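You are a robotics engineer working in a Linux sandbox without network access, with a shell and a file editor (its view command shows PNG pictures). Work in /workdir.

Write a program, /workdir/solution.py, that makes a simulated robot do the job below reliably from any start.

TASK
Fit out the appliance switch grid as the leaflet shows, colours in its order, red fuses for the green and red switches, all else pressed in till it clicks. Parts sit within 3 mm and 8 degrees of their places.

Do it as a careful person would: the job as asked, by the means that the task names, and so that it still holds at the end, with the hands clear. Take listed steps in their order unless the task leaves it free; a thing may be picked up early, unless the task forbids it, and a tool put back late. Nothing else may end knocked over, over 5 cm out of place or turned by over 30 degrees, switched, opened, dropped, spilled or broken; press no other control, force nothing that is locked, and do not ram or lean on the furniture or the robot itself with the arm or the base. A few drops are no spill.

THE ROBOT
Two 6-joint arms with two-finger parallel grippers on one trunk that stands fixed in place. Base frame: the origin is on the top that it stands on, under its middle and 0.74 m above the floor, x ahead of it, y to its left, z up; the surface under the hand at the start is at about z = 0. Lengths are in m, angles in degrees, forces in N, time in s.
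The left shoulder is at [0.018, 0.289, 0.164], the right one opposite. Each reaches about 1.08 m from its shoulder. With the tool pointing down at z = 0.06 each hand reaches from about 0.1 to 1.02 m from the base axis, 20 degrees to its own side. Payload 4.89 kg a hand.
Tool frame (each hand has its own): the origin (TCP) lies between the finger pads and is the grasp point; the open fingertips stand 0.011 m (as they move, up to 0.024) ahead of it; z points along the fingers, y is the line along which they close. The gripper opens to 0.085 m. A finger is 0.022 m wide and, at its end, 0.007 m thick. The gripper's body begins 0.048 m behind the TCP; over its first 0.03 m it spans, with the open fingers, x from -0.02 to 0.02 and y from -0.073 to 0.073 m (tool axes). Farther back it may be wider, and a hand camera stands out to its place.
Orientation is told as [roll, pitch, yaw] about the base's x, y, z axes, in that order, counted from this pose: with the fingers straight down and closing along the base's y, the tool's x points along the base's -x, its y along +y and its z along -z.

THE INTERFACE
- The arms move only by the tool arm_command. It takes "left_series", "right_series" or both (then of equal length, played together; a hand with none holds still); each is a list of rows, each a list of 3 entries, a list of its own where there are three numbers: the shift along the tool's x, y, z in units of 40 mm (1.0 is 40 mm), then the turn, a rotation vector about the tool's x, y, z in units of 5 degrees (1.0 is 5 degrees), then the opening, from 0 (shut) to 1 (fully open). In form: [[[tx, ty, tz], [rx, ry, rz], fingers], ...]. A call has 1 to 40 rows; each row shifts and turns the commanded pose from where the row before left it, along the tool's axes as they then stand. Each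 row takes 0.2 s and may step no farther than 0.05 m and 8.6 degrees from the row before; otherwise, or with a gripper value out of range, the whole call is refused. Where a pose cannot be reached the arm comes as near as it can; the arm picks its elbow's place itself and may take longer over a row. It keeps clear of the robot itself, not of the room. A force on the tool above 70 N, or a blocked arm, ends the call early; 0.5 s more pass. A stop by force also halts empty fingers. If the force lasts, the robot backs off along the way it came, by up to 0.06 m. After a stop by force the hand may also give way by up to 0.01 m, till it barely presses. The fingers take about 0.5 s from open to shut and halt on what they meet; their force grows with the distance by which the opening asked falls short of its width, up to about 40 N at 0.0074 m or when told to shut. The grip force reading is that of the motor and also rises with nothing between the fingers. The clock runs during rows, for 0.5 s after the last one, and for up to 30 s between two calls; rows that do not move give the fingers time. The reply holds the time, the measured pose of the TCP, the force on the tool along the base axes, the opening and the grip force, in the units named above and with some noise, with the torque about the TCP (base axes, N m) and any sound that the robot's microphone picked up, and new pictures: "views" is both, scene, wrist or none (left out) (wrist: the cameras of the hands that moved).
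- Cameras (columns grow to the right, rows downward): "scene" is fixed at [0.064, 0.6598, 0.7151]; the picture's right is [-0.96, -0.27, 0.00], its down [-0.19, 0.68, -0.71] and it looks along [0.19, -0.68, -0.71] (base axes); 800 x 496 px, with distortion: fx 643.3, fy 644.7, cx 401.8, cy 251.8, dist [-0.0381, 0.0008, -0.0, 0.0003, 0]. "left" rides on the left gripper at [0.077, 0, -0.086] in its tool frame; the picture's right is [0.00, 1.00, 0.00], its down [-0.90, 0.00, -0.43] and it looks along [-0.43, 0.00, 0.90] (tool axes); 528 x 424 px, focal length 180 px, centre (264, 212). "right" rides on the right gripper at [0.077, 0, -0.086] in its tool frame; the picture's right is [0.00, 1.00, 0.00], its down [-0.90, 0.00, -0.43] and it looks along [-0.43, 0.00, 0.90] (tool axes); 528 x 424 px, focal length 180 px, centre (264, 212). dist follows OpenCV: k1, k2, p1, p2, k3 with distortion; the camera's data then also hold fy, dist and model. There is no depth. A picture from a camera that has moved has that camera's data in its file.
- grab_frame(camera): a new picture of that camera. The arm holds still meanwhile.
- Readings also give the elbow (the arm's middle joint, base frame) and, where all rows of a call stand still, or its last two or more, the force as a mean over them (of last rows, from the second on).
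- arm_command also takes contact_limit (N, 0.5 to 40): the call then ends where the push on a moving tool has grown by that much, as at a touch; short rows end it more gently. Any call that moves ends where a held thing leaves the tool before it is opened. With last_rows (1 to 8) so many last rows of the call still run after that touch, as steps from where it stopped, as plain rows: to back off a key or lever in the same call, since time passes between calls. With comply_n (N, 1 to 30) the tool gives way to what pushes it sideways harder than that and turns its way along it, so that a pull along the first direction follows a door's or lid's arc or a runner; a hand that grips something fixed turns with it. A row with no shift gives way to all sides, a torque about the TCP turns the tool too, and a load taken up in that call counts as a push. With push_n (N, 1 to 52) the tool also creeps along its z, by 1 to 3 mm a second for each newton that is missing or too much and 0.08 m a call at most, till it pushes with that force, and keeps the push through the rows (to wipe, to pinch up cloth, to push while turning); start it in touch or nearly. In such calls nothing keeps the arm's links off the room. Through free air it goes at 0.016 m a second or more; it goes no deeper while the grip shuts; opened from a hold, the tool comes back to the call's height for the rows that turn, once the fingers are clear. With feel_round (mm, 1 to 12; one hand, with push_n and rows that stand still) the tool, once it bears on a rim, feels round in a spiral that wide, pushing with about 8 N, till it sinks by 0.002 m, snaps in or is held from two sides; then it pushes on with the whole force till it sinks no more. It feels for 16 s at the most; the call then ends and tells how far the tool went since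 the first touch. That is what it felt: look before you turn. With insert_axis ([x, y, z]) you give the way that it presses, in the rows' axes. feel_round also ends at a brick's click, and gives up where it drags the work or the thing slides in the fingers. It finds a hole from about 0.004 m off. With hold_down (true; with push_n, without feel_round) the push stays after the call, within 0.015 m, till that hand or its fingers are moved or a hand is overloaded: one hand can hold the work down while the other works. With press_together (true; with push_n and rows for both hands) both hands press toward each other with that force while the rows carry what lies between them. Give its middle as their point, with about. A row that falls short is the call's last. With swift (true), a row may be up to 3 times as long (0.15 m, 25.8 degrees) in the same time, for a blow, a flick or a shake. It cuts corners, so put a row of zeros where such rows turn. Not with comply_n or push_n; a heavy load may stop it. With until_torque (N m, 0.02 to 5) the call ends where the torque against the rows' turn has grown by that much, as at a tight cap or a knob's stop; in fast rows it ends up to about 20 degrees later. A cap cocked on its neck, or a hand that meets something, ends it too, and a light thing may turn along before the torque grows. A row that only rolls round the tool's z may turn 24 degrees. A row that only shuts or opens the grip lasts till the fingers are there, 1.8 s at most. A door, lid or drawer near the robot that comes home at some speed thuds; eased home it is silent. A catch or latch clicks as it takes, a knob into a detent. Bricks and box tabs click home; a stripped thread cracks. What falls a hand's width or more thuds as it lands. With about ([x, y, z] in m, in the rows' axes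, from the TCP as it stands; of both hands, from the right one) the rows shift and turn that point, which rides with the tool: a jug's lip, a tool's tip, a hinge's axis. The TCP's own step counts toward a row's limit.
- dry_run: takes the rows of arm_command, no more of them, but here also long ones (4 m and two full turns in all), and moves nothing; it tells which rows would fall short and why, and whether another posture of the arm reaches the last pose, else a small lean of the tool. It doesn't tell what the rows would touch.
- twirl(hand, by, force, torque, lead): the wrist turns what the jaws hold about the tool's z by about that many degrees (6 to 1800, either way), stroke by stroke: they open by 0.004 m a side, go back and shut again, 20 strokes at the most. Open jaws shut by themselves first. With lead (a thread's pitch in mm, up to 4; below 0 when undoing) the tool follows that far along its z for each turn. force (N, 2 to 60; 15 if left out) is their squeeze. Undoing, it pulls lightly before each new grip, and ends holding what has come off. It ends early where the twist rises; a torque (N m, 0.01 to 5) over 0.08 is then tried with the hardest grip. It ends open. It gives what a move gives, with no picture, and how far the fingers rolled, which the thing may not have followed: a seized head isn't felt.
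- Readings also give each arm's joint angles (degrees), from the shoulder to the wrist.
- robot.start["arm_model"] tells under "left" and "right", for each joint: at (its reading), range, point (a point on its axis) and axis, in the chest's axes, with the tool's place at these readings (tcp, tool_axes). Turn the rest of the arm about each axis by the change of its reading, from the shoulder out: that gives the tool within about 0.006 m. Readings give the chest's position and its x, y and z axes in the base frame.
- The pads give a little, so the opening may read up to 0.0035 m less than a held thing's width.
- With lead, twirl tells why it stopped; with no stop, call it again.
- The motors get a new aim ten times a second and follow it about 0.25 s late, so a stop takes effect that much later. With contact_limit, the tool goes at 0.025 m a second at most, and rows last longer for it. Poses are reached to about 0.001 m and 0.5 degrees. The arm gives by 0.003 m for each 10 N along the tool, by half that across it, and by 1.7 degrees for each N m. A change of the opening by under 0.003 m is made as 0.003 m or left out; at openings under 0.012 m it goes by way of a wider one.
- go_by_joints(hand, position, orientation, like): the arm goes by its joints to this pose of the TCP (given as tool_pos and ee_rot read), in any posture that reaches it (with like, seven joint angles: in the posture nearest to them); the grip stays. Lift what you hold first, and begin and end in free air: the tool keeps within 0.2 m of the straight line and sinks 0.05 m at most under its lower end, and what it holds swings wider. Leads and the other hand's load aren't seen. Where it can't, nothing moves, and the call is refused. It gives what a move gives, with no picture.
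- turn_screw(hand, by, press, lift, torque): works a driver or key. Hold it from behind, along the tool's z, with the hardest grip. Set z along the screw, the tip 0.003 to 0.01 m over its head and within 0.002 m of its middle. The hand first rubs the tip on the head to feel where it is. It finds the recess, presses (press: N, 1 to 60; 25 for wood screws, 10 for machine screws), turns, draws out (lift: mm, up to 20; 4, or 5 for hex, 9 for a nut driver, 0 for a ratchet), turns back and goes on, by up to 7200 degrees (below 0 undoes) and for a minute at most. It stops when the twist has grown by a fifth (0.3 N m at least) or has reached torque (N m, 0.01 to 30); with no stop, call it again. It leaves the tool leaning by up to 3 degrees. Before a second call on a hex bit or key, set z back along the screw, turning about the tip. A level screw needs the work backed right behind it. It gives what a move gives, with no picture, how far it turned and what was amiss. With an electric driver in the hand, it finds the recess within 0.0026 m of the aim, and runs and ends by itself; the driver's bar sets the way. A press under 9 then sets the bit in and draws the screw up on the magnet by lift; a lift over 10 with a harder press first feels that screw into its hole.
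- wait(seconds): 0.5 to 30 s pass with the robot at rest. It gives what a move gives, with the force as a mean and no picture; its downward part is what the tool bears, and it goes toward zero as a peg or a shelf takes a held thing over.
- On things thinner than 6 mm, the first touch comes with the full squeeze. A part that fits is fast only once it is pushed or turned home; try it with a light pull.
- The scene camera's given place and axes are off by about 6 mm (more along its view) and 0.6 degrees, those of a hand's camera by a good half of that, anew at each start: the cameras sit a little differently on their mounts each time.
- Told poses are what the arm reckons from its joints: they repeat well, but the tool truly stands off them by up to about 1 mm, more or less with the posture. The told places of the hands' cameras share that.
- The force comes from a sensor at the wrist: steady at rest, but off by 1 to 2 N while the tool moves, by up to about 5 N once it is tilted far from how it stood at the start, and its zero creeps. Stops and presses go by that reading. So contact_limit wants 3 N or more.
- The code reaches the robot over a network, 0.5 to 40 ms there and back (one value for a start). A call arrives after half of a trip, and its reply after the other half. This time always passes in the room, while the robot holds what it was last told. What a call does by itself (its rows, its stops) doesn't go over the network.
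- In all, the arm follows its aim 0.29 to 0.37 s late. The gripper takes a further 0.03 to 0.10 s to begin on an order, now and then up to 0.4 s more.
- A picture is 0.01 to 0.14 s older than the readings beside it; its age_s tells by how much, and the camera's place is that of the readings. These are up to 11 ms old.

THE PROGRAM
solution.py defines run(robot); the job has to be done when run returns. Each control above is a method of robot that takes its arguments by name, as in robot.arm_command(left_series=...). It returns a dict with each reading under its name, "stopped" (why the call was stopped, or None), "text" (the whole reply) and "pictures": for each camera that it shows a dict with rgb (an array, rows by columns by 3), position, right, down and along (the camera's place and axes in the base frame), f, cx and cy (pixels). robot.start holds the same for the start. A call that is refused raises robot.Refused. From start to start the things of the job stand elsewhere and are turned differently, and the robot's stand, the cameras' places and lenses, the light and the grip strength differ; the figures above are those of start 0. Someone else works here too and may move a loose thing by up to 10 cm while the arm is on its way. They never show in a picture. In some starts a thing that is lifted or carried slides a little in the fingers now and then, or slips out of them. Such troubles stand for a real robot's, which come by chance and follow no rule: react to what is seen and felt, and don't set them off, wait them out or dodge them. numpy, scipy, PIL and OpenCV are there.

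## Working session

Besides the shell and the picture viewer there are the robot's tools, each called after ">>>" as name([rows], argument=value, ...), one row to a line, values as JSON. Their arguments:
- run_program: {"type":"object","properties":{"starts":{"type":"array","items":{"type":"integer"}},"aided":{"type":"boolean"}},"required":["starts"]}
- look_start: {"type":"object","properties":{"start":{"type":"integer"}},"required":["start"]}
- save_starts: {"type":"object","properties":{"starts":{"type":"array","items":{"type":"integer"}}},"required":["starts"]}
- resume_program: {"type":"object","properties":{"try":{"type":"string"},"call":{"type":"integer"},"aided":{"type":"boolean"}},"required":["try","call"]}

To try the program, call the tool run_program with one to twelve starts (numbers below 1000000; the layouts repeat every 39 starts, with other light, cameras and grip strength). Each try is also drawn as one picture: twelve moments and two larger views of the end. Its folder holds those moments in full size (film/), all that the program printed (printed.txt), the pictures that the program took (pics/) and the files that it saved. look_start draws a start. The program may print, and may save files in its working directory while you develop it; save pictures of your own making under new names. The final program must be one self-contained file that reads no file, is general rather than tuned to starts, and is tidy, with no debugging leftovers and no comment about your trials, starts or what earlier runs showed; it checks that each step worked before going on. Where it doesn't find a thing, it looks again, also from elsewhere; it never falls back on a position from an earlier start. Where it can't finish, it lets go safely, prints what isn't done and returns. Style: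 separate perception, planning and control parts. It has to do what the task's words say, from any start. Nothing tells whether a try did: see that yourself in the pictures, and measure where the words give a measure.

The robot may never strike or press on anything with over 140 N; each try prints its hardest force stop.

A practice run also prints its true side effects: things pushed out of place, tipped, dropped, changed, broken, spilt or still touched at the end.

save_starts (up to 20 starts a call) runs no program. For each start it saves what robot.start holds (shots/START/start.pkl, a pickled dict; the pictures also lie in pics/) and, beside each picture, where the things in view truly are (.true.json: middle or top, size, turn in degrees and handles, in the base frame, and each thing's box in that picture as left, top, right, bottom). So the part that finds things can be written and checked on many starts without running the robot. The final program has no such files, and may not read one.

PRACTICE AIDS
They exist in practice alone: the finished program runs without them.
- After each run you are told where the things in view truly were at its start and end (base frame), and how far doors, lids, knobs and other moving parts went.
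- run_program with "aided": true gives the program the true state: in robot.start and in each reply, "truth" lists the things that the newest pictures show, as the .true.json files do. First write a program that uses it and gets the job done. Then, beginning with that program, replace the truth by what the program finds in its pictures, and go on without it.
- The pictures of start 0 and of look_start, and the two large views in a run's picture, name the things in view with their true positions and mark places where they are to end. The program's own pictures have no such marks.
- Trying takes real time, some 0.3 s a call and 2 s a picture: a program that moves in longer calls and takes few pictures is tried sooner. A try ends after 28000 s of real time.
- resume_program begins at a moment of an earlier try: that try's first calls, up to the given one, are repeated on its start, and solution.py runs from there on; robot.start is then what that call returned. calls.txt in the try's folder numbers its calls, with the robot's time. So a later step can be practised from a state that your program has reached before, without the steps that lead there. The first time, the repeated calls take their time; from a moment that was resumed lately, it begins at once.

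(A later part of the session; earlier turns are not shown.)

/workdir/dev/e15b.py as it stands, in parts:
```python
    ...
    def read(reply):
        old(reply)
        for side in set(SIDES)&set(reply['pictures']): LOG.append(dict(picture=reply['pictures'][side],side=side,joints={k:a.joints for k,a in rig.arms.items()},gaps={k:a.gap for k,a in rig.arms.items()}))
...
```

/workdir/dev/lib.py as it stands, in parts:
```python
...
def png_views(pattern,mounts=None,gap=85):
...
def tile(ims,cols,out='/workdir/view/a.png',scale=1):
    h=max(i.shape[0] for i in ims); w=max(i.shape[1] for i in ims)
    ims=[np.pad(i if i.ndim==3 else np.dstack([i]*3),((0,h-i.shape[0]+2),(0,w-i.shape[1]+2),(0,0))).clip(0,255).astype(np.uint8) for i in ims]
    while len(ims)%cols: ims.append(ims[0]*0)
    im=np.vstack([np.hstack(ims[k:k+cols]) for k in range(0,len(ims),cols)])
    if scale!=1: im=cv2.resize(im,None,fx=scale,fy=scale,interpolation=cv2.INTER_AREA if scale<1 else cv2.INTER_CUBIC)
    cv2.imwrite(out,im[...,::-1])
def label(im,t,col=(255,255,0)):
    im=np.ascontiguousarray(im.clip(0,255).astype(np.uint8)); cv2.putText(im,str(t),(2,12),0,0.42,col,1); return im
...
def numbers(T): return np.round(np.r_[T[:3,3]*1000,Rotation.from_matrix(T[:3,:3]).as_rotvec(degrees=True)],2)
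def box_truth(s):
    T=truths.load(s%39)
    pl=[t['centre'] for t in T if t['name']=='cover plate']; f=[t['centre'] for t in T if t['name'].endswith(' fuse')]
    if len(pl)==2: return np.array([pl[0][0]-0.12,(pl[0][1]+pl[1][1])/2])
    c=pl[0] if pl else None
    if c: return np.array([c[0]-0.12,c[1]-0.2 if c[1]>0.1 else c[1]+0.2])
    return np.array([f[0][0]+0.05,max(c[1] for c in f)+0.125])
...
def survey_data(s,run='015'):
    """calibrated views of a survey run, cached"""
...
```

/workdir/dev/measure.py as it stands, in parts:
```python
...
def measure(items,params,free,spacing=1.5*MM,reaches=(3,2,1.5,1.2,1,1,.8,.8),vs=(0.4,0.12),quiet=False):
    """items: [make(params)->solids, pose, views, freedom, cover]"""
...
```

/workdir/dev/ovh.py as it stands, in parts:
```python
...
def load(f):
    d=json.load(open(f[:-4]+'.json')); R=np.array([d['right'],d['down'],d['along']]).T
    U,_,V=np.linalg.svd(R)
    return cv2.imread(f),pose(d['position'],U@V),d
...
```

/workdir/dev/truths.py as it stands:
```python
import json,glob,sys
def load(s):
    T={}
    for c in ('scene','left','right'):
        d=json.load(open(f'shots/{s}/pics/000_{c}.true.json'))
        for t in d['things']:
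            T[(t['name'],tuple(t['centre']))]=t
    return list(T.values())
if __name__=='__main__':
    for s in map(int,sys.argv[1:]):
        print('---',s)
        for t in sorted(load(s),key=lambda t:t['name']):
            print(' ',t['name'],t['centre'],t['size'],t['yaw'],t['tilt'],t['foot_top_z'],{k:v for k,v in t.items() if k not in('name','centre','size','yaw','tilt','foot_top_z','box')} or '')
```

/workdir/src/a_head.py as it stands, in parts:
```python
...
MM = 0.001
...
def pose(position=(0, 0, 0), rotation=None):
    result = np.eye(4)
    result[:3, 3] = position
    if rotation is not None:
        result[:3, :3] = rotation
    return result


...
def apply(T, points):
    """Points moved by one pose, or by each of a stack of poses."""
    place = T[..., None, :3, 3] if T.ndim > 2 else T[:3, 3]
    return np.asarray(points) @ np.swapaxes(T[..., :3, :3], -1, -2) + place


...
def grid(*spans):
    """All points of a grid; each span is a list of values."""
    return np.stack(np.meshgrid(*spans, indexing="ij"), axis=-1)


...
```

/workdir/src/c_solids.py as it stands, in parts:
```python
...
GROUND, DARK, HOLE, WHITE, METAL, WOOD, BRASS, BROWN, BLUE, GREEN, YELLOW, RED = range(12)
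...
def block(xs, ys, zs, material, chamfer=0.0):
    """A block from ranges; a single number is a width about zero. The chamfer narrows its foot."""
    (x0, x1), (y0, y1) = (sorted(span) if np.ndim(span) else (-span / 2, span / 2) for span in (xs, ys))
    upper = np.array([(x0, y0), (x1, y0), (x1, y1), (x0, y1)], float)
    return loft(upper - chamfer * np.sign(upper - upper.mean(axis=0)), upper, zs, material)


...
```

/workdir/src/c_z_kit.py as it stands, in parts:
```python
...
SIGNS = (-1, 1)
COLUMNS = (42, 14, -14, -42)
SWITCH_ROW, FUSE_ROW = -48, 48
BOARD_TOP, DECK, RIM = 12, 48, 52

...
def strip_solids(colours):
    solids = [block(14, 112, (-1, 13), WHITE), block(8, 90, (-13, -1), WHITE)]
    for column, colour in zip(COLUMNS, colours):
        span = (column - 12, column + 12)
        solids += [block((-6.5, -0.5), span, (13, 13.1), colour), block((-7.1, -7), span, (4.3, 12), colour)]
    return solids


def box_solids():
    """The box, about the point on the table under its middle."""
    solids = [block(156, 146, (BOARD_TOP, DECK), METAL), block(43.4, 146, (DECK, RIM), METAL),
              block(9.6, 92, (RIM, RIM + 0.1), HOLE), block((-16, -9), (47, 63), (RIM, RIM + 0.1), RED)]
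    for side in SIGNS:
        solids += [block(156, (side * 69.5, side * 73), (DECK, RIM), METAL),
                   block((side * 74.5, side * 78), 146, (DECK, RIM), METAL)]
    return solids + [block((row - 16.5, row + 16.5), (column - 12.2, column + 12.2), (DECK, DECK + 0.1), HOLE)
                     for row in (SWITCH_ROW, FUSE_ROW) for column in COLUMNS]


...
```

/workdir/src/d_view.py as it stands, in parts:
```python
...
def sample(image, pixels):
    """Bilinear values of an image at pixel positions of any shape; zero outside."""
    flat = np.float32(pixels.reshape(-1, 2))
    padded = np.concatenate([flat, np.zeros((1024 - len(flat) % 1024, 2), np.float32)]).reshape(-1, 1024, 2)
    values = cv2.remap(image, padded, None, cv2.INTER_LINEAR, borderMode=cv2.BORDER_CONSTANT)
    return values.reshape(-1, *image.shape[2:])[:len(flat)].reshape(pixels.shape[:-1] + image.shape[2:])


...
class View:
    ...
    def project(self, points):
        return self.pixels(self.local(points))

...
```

View /workdir/view/a.png

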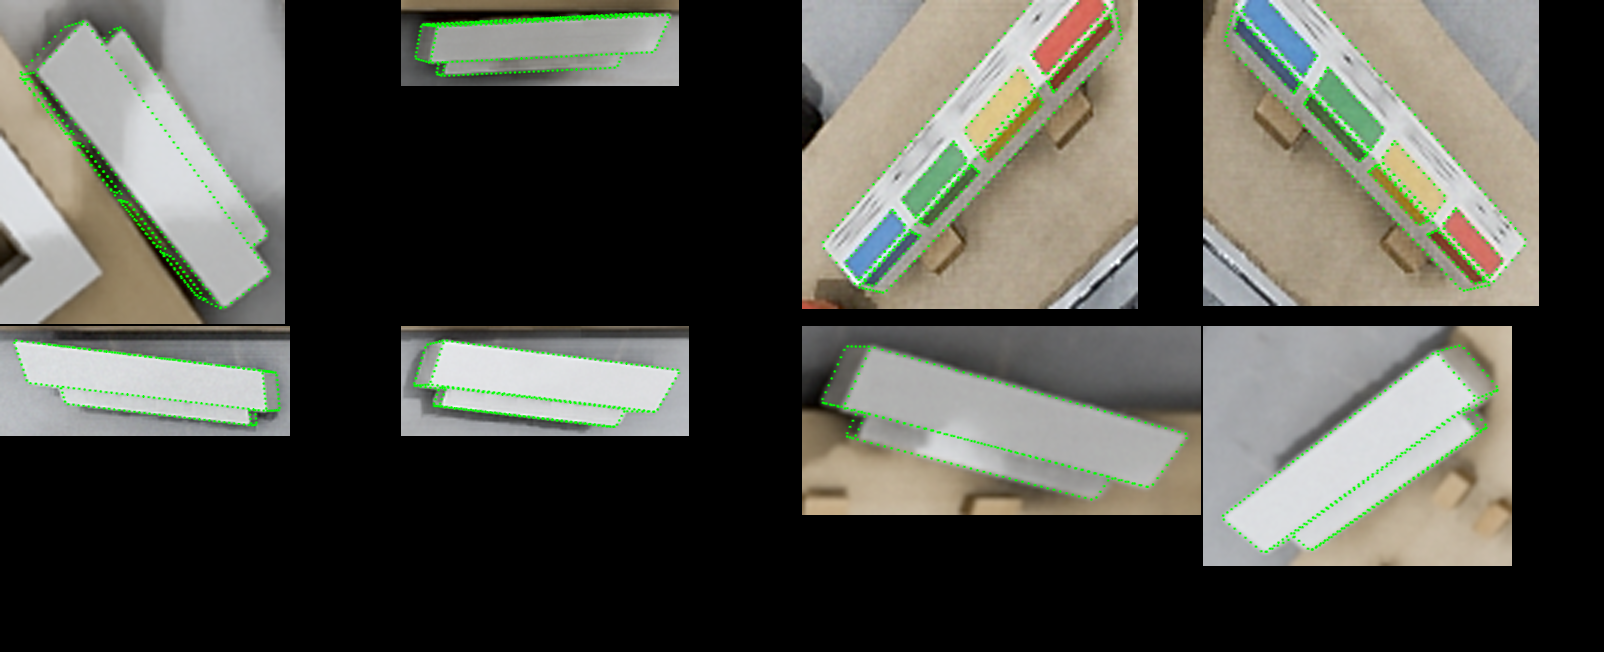

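```bash
cd /workdir && python - <<'E'
import re
s=open('src/c_z_kit.py').read()
s=s.replace("block(14, 112, (-1, 13), WHITE), block(8, 90, (-13, -1), WHITE)","block(14, 112, (-5, 13), WHITE), block(7, 90, (-13, -5), WHITE)")
s=s.replace("block((-6.5, -0.5), span, (13, 13.1), colour), block((-7.1, -7), span, (4.3, 12), colour)","block((-6.1, -0.5), span, (13, 13.1), colour), block((-7.1, -7), span, (5.2, 12.1), colour)")
open('src/c_z_kit.py','w').write(s)
E
cat > dev/t8.py <<'E'
from lib import *
G=pickle.load(open('/workdir/dev/gt.pkl','rb'))
E={}
for s,R in G.items():
    T=[t for t in truths.load(s%39) if 'shirt' not in t['name'] and 'leaflet' not in t['name']]
    e=np.array([(r[1][:3,3]-t['centre'])*1000 for r,t in zip(R,T)])
    for r,x in zip(R,e): E.setdefault(r[0].split()[-1],[]).append(x)
    V,B,L=survey_data(s)
    print(s,np.round(np.median(e,axis=0),2),np.round((B[:2,3]-box_truth(s))*1000,2),[numbers(l.mount)[:3] for l in {v.side:v.lens for v in V}.values()])
for k,v in E.items(): print(k,len(v),np.round(np.median(v,axis=0),2),np.round(np.std(v,axis=0),2))
E
python dev/t8.py
```

```text
78 [ 0.22 -0.24  1.82] [ 0.46 -0.34] [array([-2.21,  1.89, -0.16]), array([0.51, 0.17, 2.3 ])]
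79 [0.48 0.36 1.47] [0.52 0.37] [array([-1.27,  0.62,  1.44]), array([ 1.87, -4.56,  0.79])]
92 [ 0.02 -0.39  1.67] [ 0.03 -0.52] [array([ 0.69, -3.04, -3.93]), array([2.74, 2.18, 3.34])]
93 [0.47 0.52 1.92] [0.72 0.6 ] [array([4.62, 1.74, 3.96]), array([-1.88, -0.59,  1.67])]
94 [-0.35 -0.01  1.54] [-0.29 -0.14] [array([-0.44, -1.33, -2.83]), array([3.69, 3.26, 3.09])]
98 [-0.29 -0.42  1.26] [-0.36 -0.26] [array([-4.07, -1.31,  2.61]), array([-1.83,  2.72, -2.83])]
103 [-0.11  0.06  1.39] [0.01 0.02] [array([-0.73,  2.6 ,  0.42]), array([-3.17,  0.69, -6.52])]
104 [ 0.03 -0.29  1.64] [ 0.02 -0.38] [array([-3.39, -0.49, -1.56]), array([ 0.87, -3.17,  1.99])]
115 [ 0.17 -0.15  1.11] [0.34 0.  ] [array([2.34, 0.4 , 0.8 ]), array([ 2.15, -0.23, -0.94])]
fuse 22 [ 0.   -0.12  3.01] [0.3  0.32 0.32]
switch 36 [-0.04 -0.14  1.12] [0.41 0.43 0.38]
holder 34 [ 0.04 -0.15  1.66] [0.43 0.51 0.43]
cap 34 [ 0.17 -0.06  1.45] [0.42 0.41 0.36]
plate 11 [ 0.28 -0.12  1.75] [0.35 0.32 0.22]
strip 4 [0.26 0.1  0.89] [0.16 0.17 0.3 ]
```

```bash
cd /workdir && cat > dev/m8.py <<'E'
exec(open('/workdir/dev/measure.py').read())
def make(p):
    D,R,R2=p['deck'],p['rim'],p['mid']
    so=[block(p['X'],p['Y'],(p['top'],D),METAL),block(p['mw'],p['Y'],(D,R2),METAL),block(p['sw'],p['sl'],(R2,R2+.1),HOLE),block((-16,-9),(47,63),(R2,R2+.1),RED)]
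    for s in SIGNS: so+=[block(p['X'],(s*p['iy'],s*p['Y']/2),(D,R),METAL),block((s*p['ix'],s*p['X']/2),p['Y'],(D,R),METAL)]
    so+=[block((r-p['hx'],r+p['hx']),(c-p['hy'],c+p['hy']),(D,D+.1),HOLE) for r in (-48,48) for c in COLUMNS]
    return so+[block((p['x0'],p['x1']),p['bw'],(p['foot'],p['top']),WOOD),block((p['r0'],p['r1']),(p['r2'],p['r3']),(p['top'],p['rack']),WOOD)]
p0=dict(deck=48,rim=52,mid=52.01,X=156,Y=146,top=12,mw=43.4,sw=9.6,sl=92,iy=69.5,ix=74.5,hx=16.5,hy=12.2,x0=-90,x1=170,bw=560,foot=0,r0=-65,r1=-35,r2=-266,r3=-110,rack=22)
for s in (78,93,104):
    V,B,L=survey_data(s)
    items=[[make,B,V[10:],np.array([2*MM,2*MM,.01*MM,.01,.01,1]),None]]
    p=measure(items,p0,list(p0),spacing=5*MM,reaches=(2,1.5,1.2,1,.8,.8),vs=(.3,.08),quiet=True)
E
time python dev/m8.py
```

```text
rms 0.412 deck=48.74(0.09) rim=51.84(0.10) mid=51.93(0.11) X=155.92(0.08) Y=145.78(0.08) top=12.89(0.11) mw=42.69(0.09) sw=9.94(0.08) sl=91.88(0.24) iy=69.54(0.05) ix=74.43(0.05) hx=16.79(0.03) hy=12.20(0.02) x0=-89.74(0.05) x1=169.49(0.07) bw=562.35(0.26) foot=0.59(0.22) r0=-64.94(0.10) r1=-35.31(0.08) r2=-266.06(0.21) r3=-110.25(0.13) rack=23.26(0.15)
rms 0.423 deck=48.80(0.09) rim=52.03(0.10) mid=52.15(0.11) X=155.72(0.09) Y=145.70(0.08) top=12.71(0.11) mw=42.54(0.09) sw=10.12(0.08) sl=91.63(0.24) iy=69.45(0.05) ix=74.06(0.05) hx=16.86(0.03) hy=12.17(0.02) x0=-89.70(0.06) x1=169.47(0.08) bw=558.81(0.23) foot=0.76(0.24) r0=-64.92(0.10) r1=-35.25(0.08) r2=-266.32(0.19) r3=-110.21(0.12) rack=22.97(0.15)
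rms 0.422 deck=48.88(0.09) rim=52.01(0.10) mid=52.13(0.11) X=155.63(0.09) Y=145.65(0.08) top=12.80(0.11) mw=42.47(0.09) sw=10.08(0.08) sl=91.79(0.26) iy=69.47(0.05) ix=74.35(0.05) hx=16.67(0.03) hy=12.20(0.02) x0=-89.68(0.05) x1=169.39(0.08) bw=559.76(0.23) foot=1.95(0.20) r0=-64.80(0.10) r1=-35.31(0.09) r2=-265.85(0.20) r3=-110.19(0.13) rack=23.41(0.15)
real	0m11.500s
user	0m11.280s
sys	0m0.211s
```

```bash
cd /workdir && python - <<'E'
s=open('src/c_z_kit.py').read()
s=s.replace("12, 48, 52","12, 48, 51").replace("block(43.4, 146","block(42.7, 146").replace("block(9.6, 92","block(10, 92").replace("row - 16.5, row + 16.5","row - 16.7, row + 16.7")
open('src/c_z_kit.py','w').write(s)
E
rm runs/*/cache.pkl; (python dev/gt.py >/dev/null; python dev/t8.py | tail -6) & 
cat > dev/t9.py <<'E'
from lib import *
V=png_views('/workdir/runs/011_start4/pics/*.png')+png_views('/workdir/runs/012_start4/pics/*.png')
print([(v.name,np.round(v.eye,2).tolist()) for v in V][-26:])
tile([label(v.rgb[:280],v.name) for v in V[-26:][::2]][:12],4,scale=0.7)
E
python dev/t9.py; ls runs/011_start4/film runs/012_start4/film; wait
```

```text
[('024_right', [0.32, 0.2, 0.23]), ('027_right', [0.34, -0.08, 0.19]), ('032_right', [0.34, -0.08, 0.19]), ('037_right', [0.41, -0.27, 0.13]), ('040_right', [0.41, -0.27, 0.21]), ('044_right', [0.34, -0.07, 0.18]), ('063_right', [0.34, -0.07, 0.2]), ('068_right', [0.24, -0.19, 0.14]), ('070_right', [0.24, -0.19, 0.22]), ('074_right', [0.34, -0.05, 0.19]), ('082_right', [0.34, -0.05, 0.24]), ('087_right', [0.24, -0.23, 0.14]), ('089_right', [0.24, -0.23, 0.22]), ('093_right', [0.34, -0.08, 0.19]), ('107_right', [0.34, -0.08, 0.22]), ('112_right', [0.32, -0.27, 0.13]), ('114_right', [0.32, -0.27, 0.21]), ('118_right', [0.34, -0.05, 0.19]), ('140_right', [0.34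, -0.05, 0.21]), ('145_right', [0.35, -0.3, 0.13]), ('147_right', [0.35, -0.3, 0.21]), ('150_right', [0.34, -0.08, 0.19]), ('172_right', [0.34, -0.08, 0.21]), ('175_right', [0.25, 0.01, 0.2]), ('176_right', [0.32, -0.06, 0.19]), ('110_right', [0.36, -0.07, 0.21])]
runs/011_start4/film:
00_0s.png
01_19s.png
02_37s.png
03_50s.png
04_68s.png
05_84s.png
06_101s.png
07_119s.png
08_141s.png
09_158s.png
10_187s.png
11_219s.png

runs/012_start4/film:
00_0s.png
01_13s.png
02_25s.png
03_44s.png
04_57s.png
05_68s.png
06_79s.png
07_90s.png
08_101s.png
09_120s.png
10_134s.png
11_150s.png
fuse 22 [ 0.03 -0.12  2.76] [0.32 0.3  0.46]
switch 36 [-0.03 -0.15  0.61] [0.41 0.45 0.37]
holder 34 [ 0.04 -0.16  1.08] [0.42 0.52 0.38]
cap 34 [ 0.16 -0.06  0.98] [0.39 0.41 0.35]
plate 11 [ 0.21 -0.12  1.16] [0.35 0.33 0.22]
strip 4 [0.27 0.1  0.5 ] [0.22 0.18 0.18]
```

View /workdir/view/a.png

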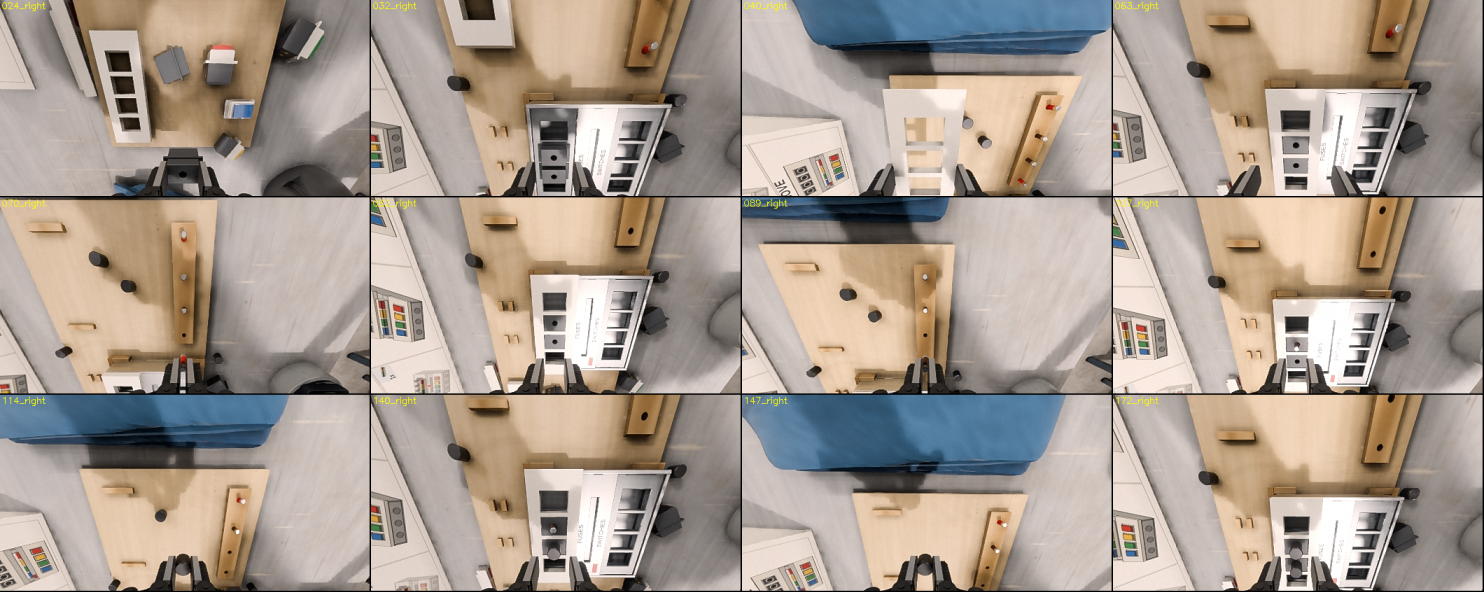

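```bash
cd /workdir && cat > dev/t9.py <<'E'
from lib import *
V=png_views('/workdir/runs/011_start4/pics/*.png')
W=[v for v in V if v.name in('070_right','089_right','114_right','147_right','107_right','063_right')]
B=pose((*box_truth(4),0)); print(B[:3,3])
ims=[]
for v in W[1:4]:
    P=apply(B,grid(np.arange(180,60,-0.4),np.arange(-100,-290,-0.4),[19]).reshape(-1,3)*MM).reshape(300,-1,3)
    im=sample(v.rgb,v.project(P)).copy()
    for x in range(60,181,20): im[min(299,int((180-x)/0.4)),::4]=(0,0,255)
    for y in range(-100,-290,-20): im[::4,int((-100-y)/0.4)]=(0,0,255)
    ims.append(im)
tile(ims,3)
E
python dev/t9.py
```

```text
[0.29 0.01 0.  ]
```

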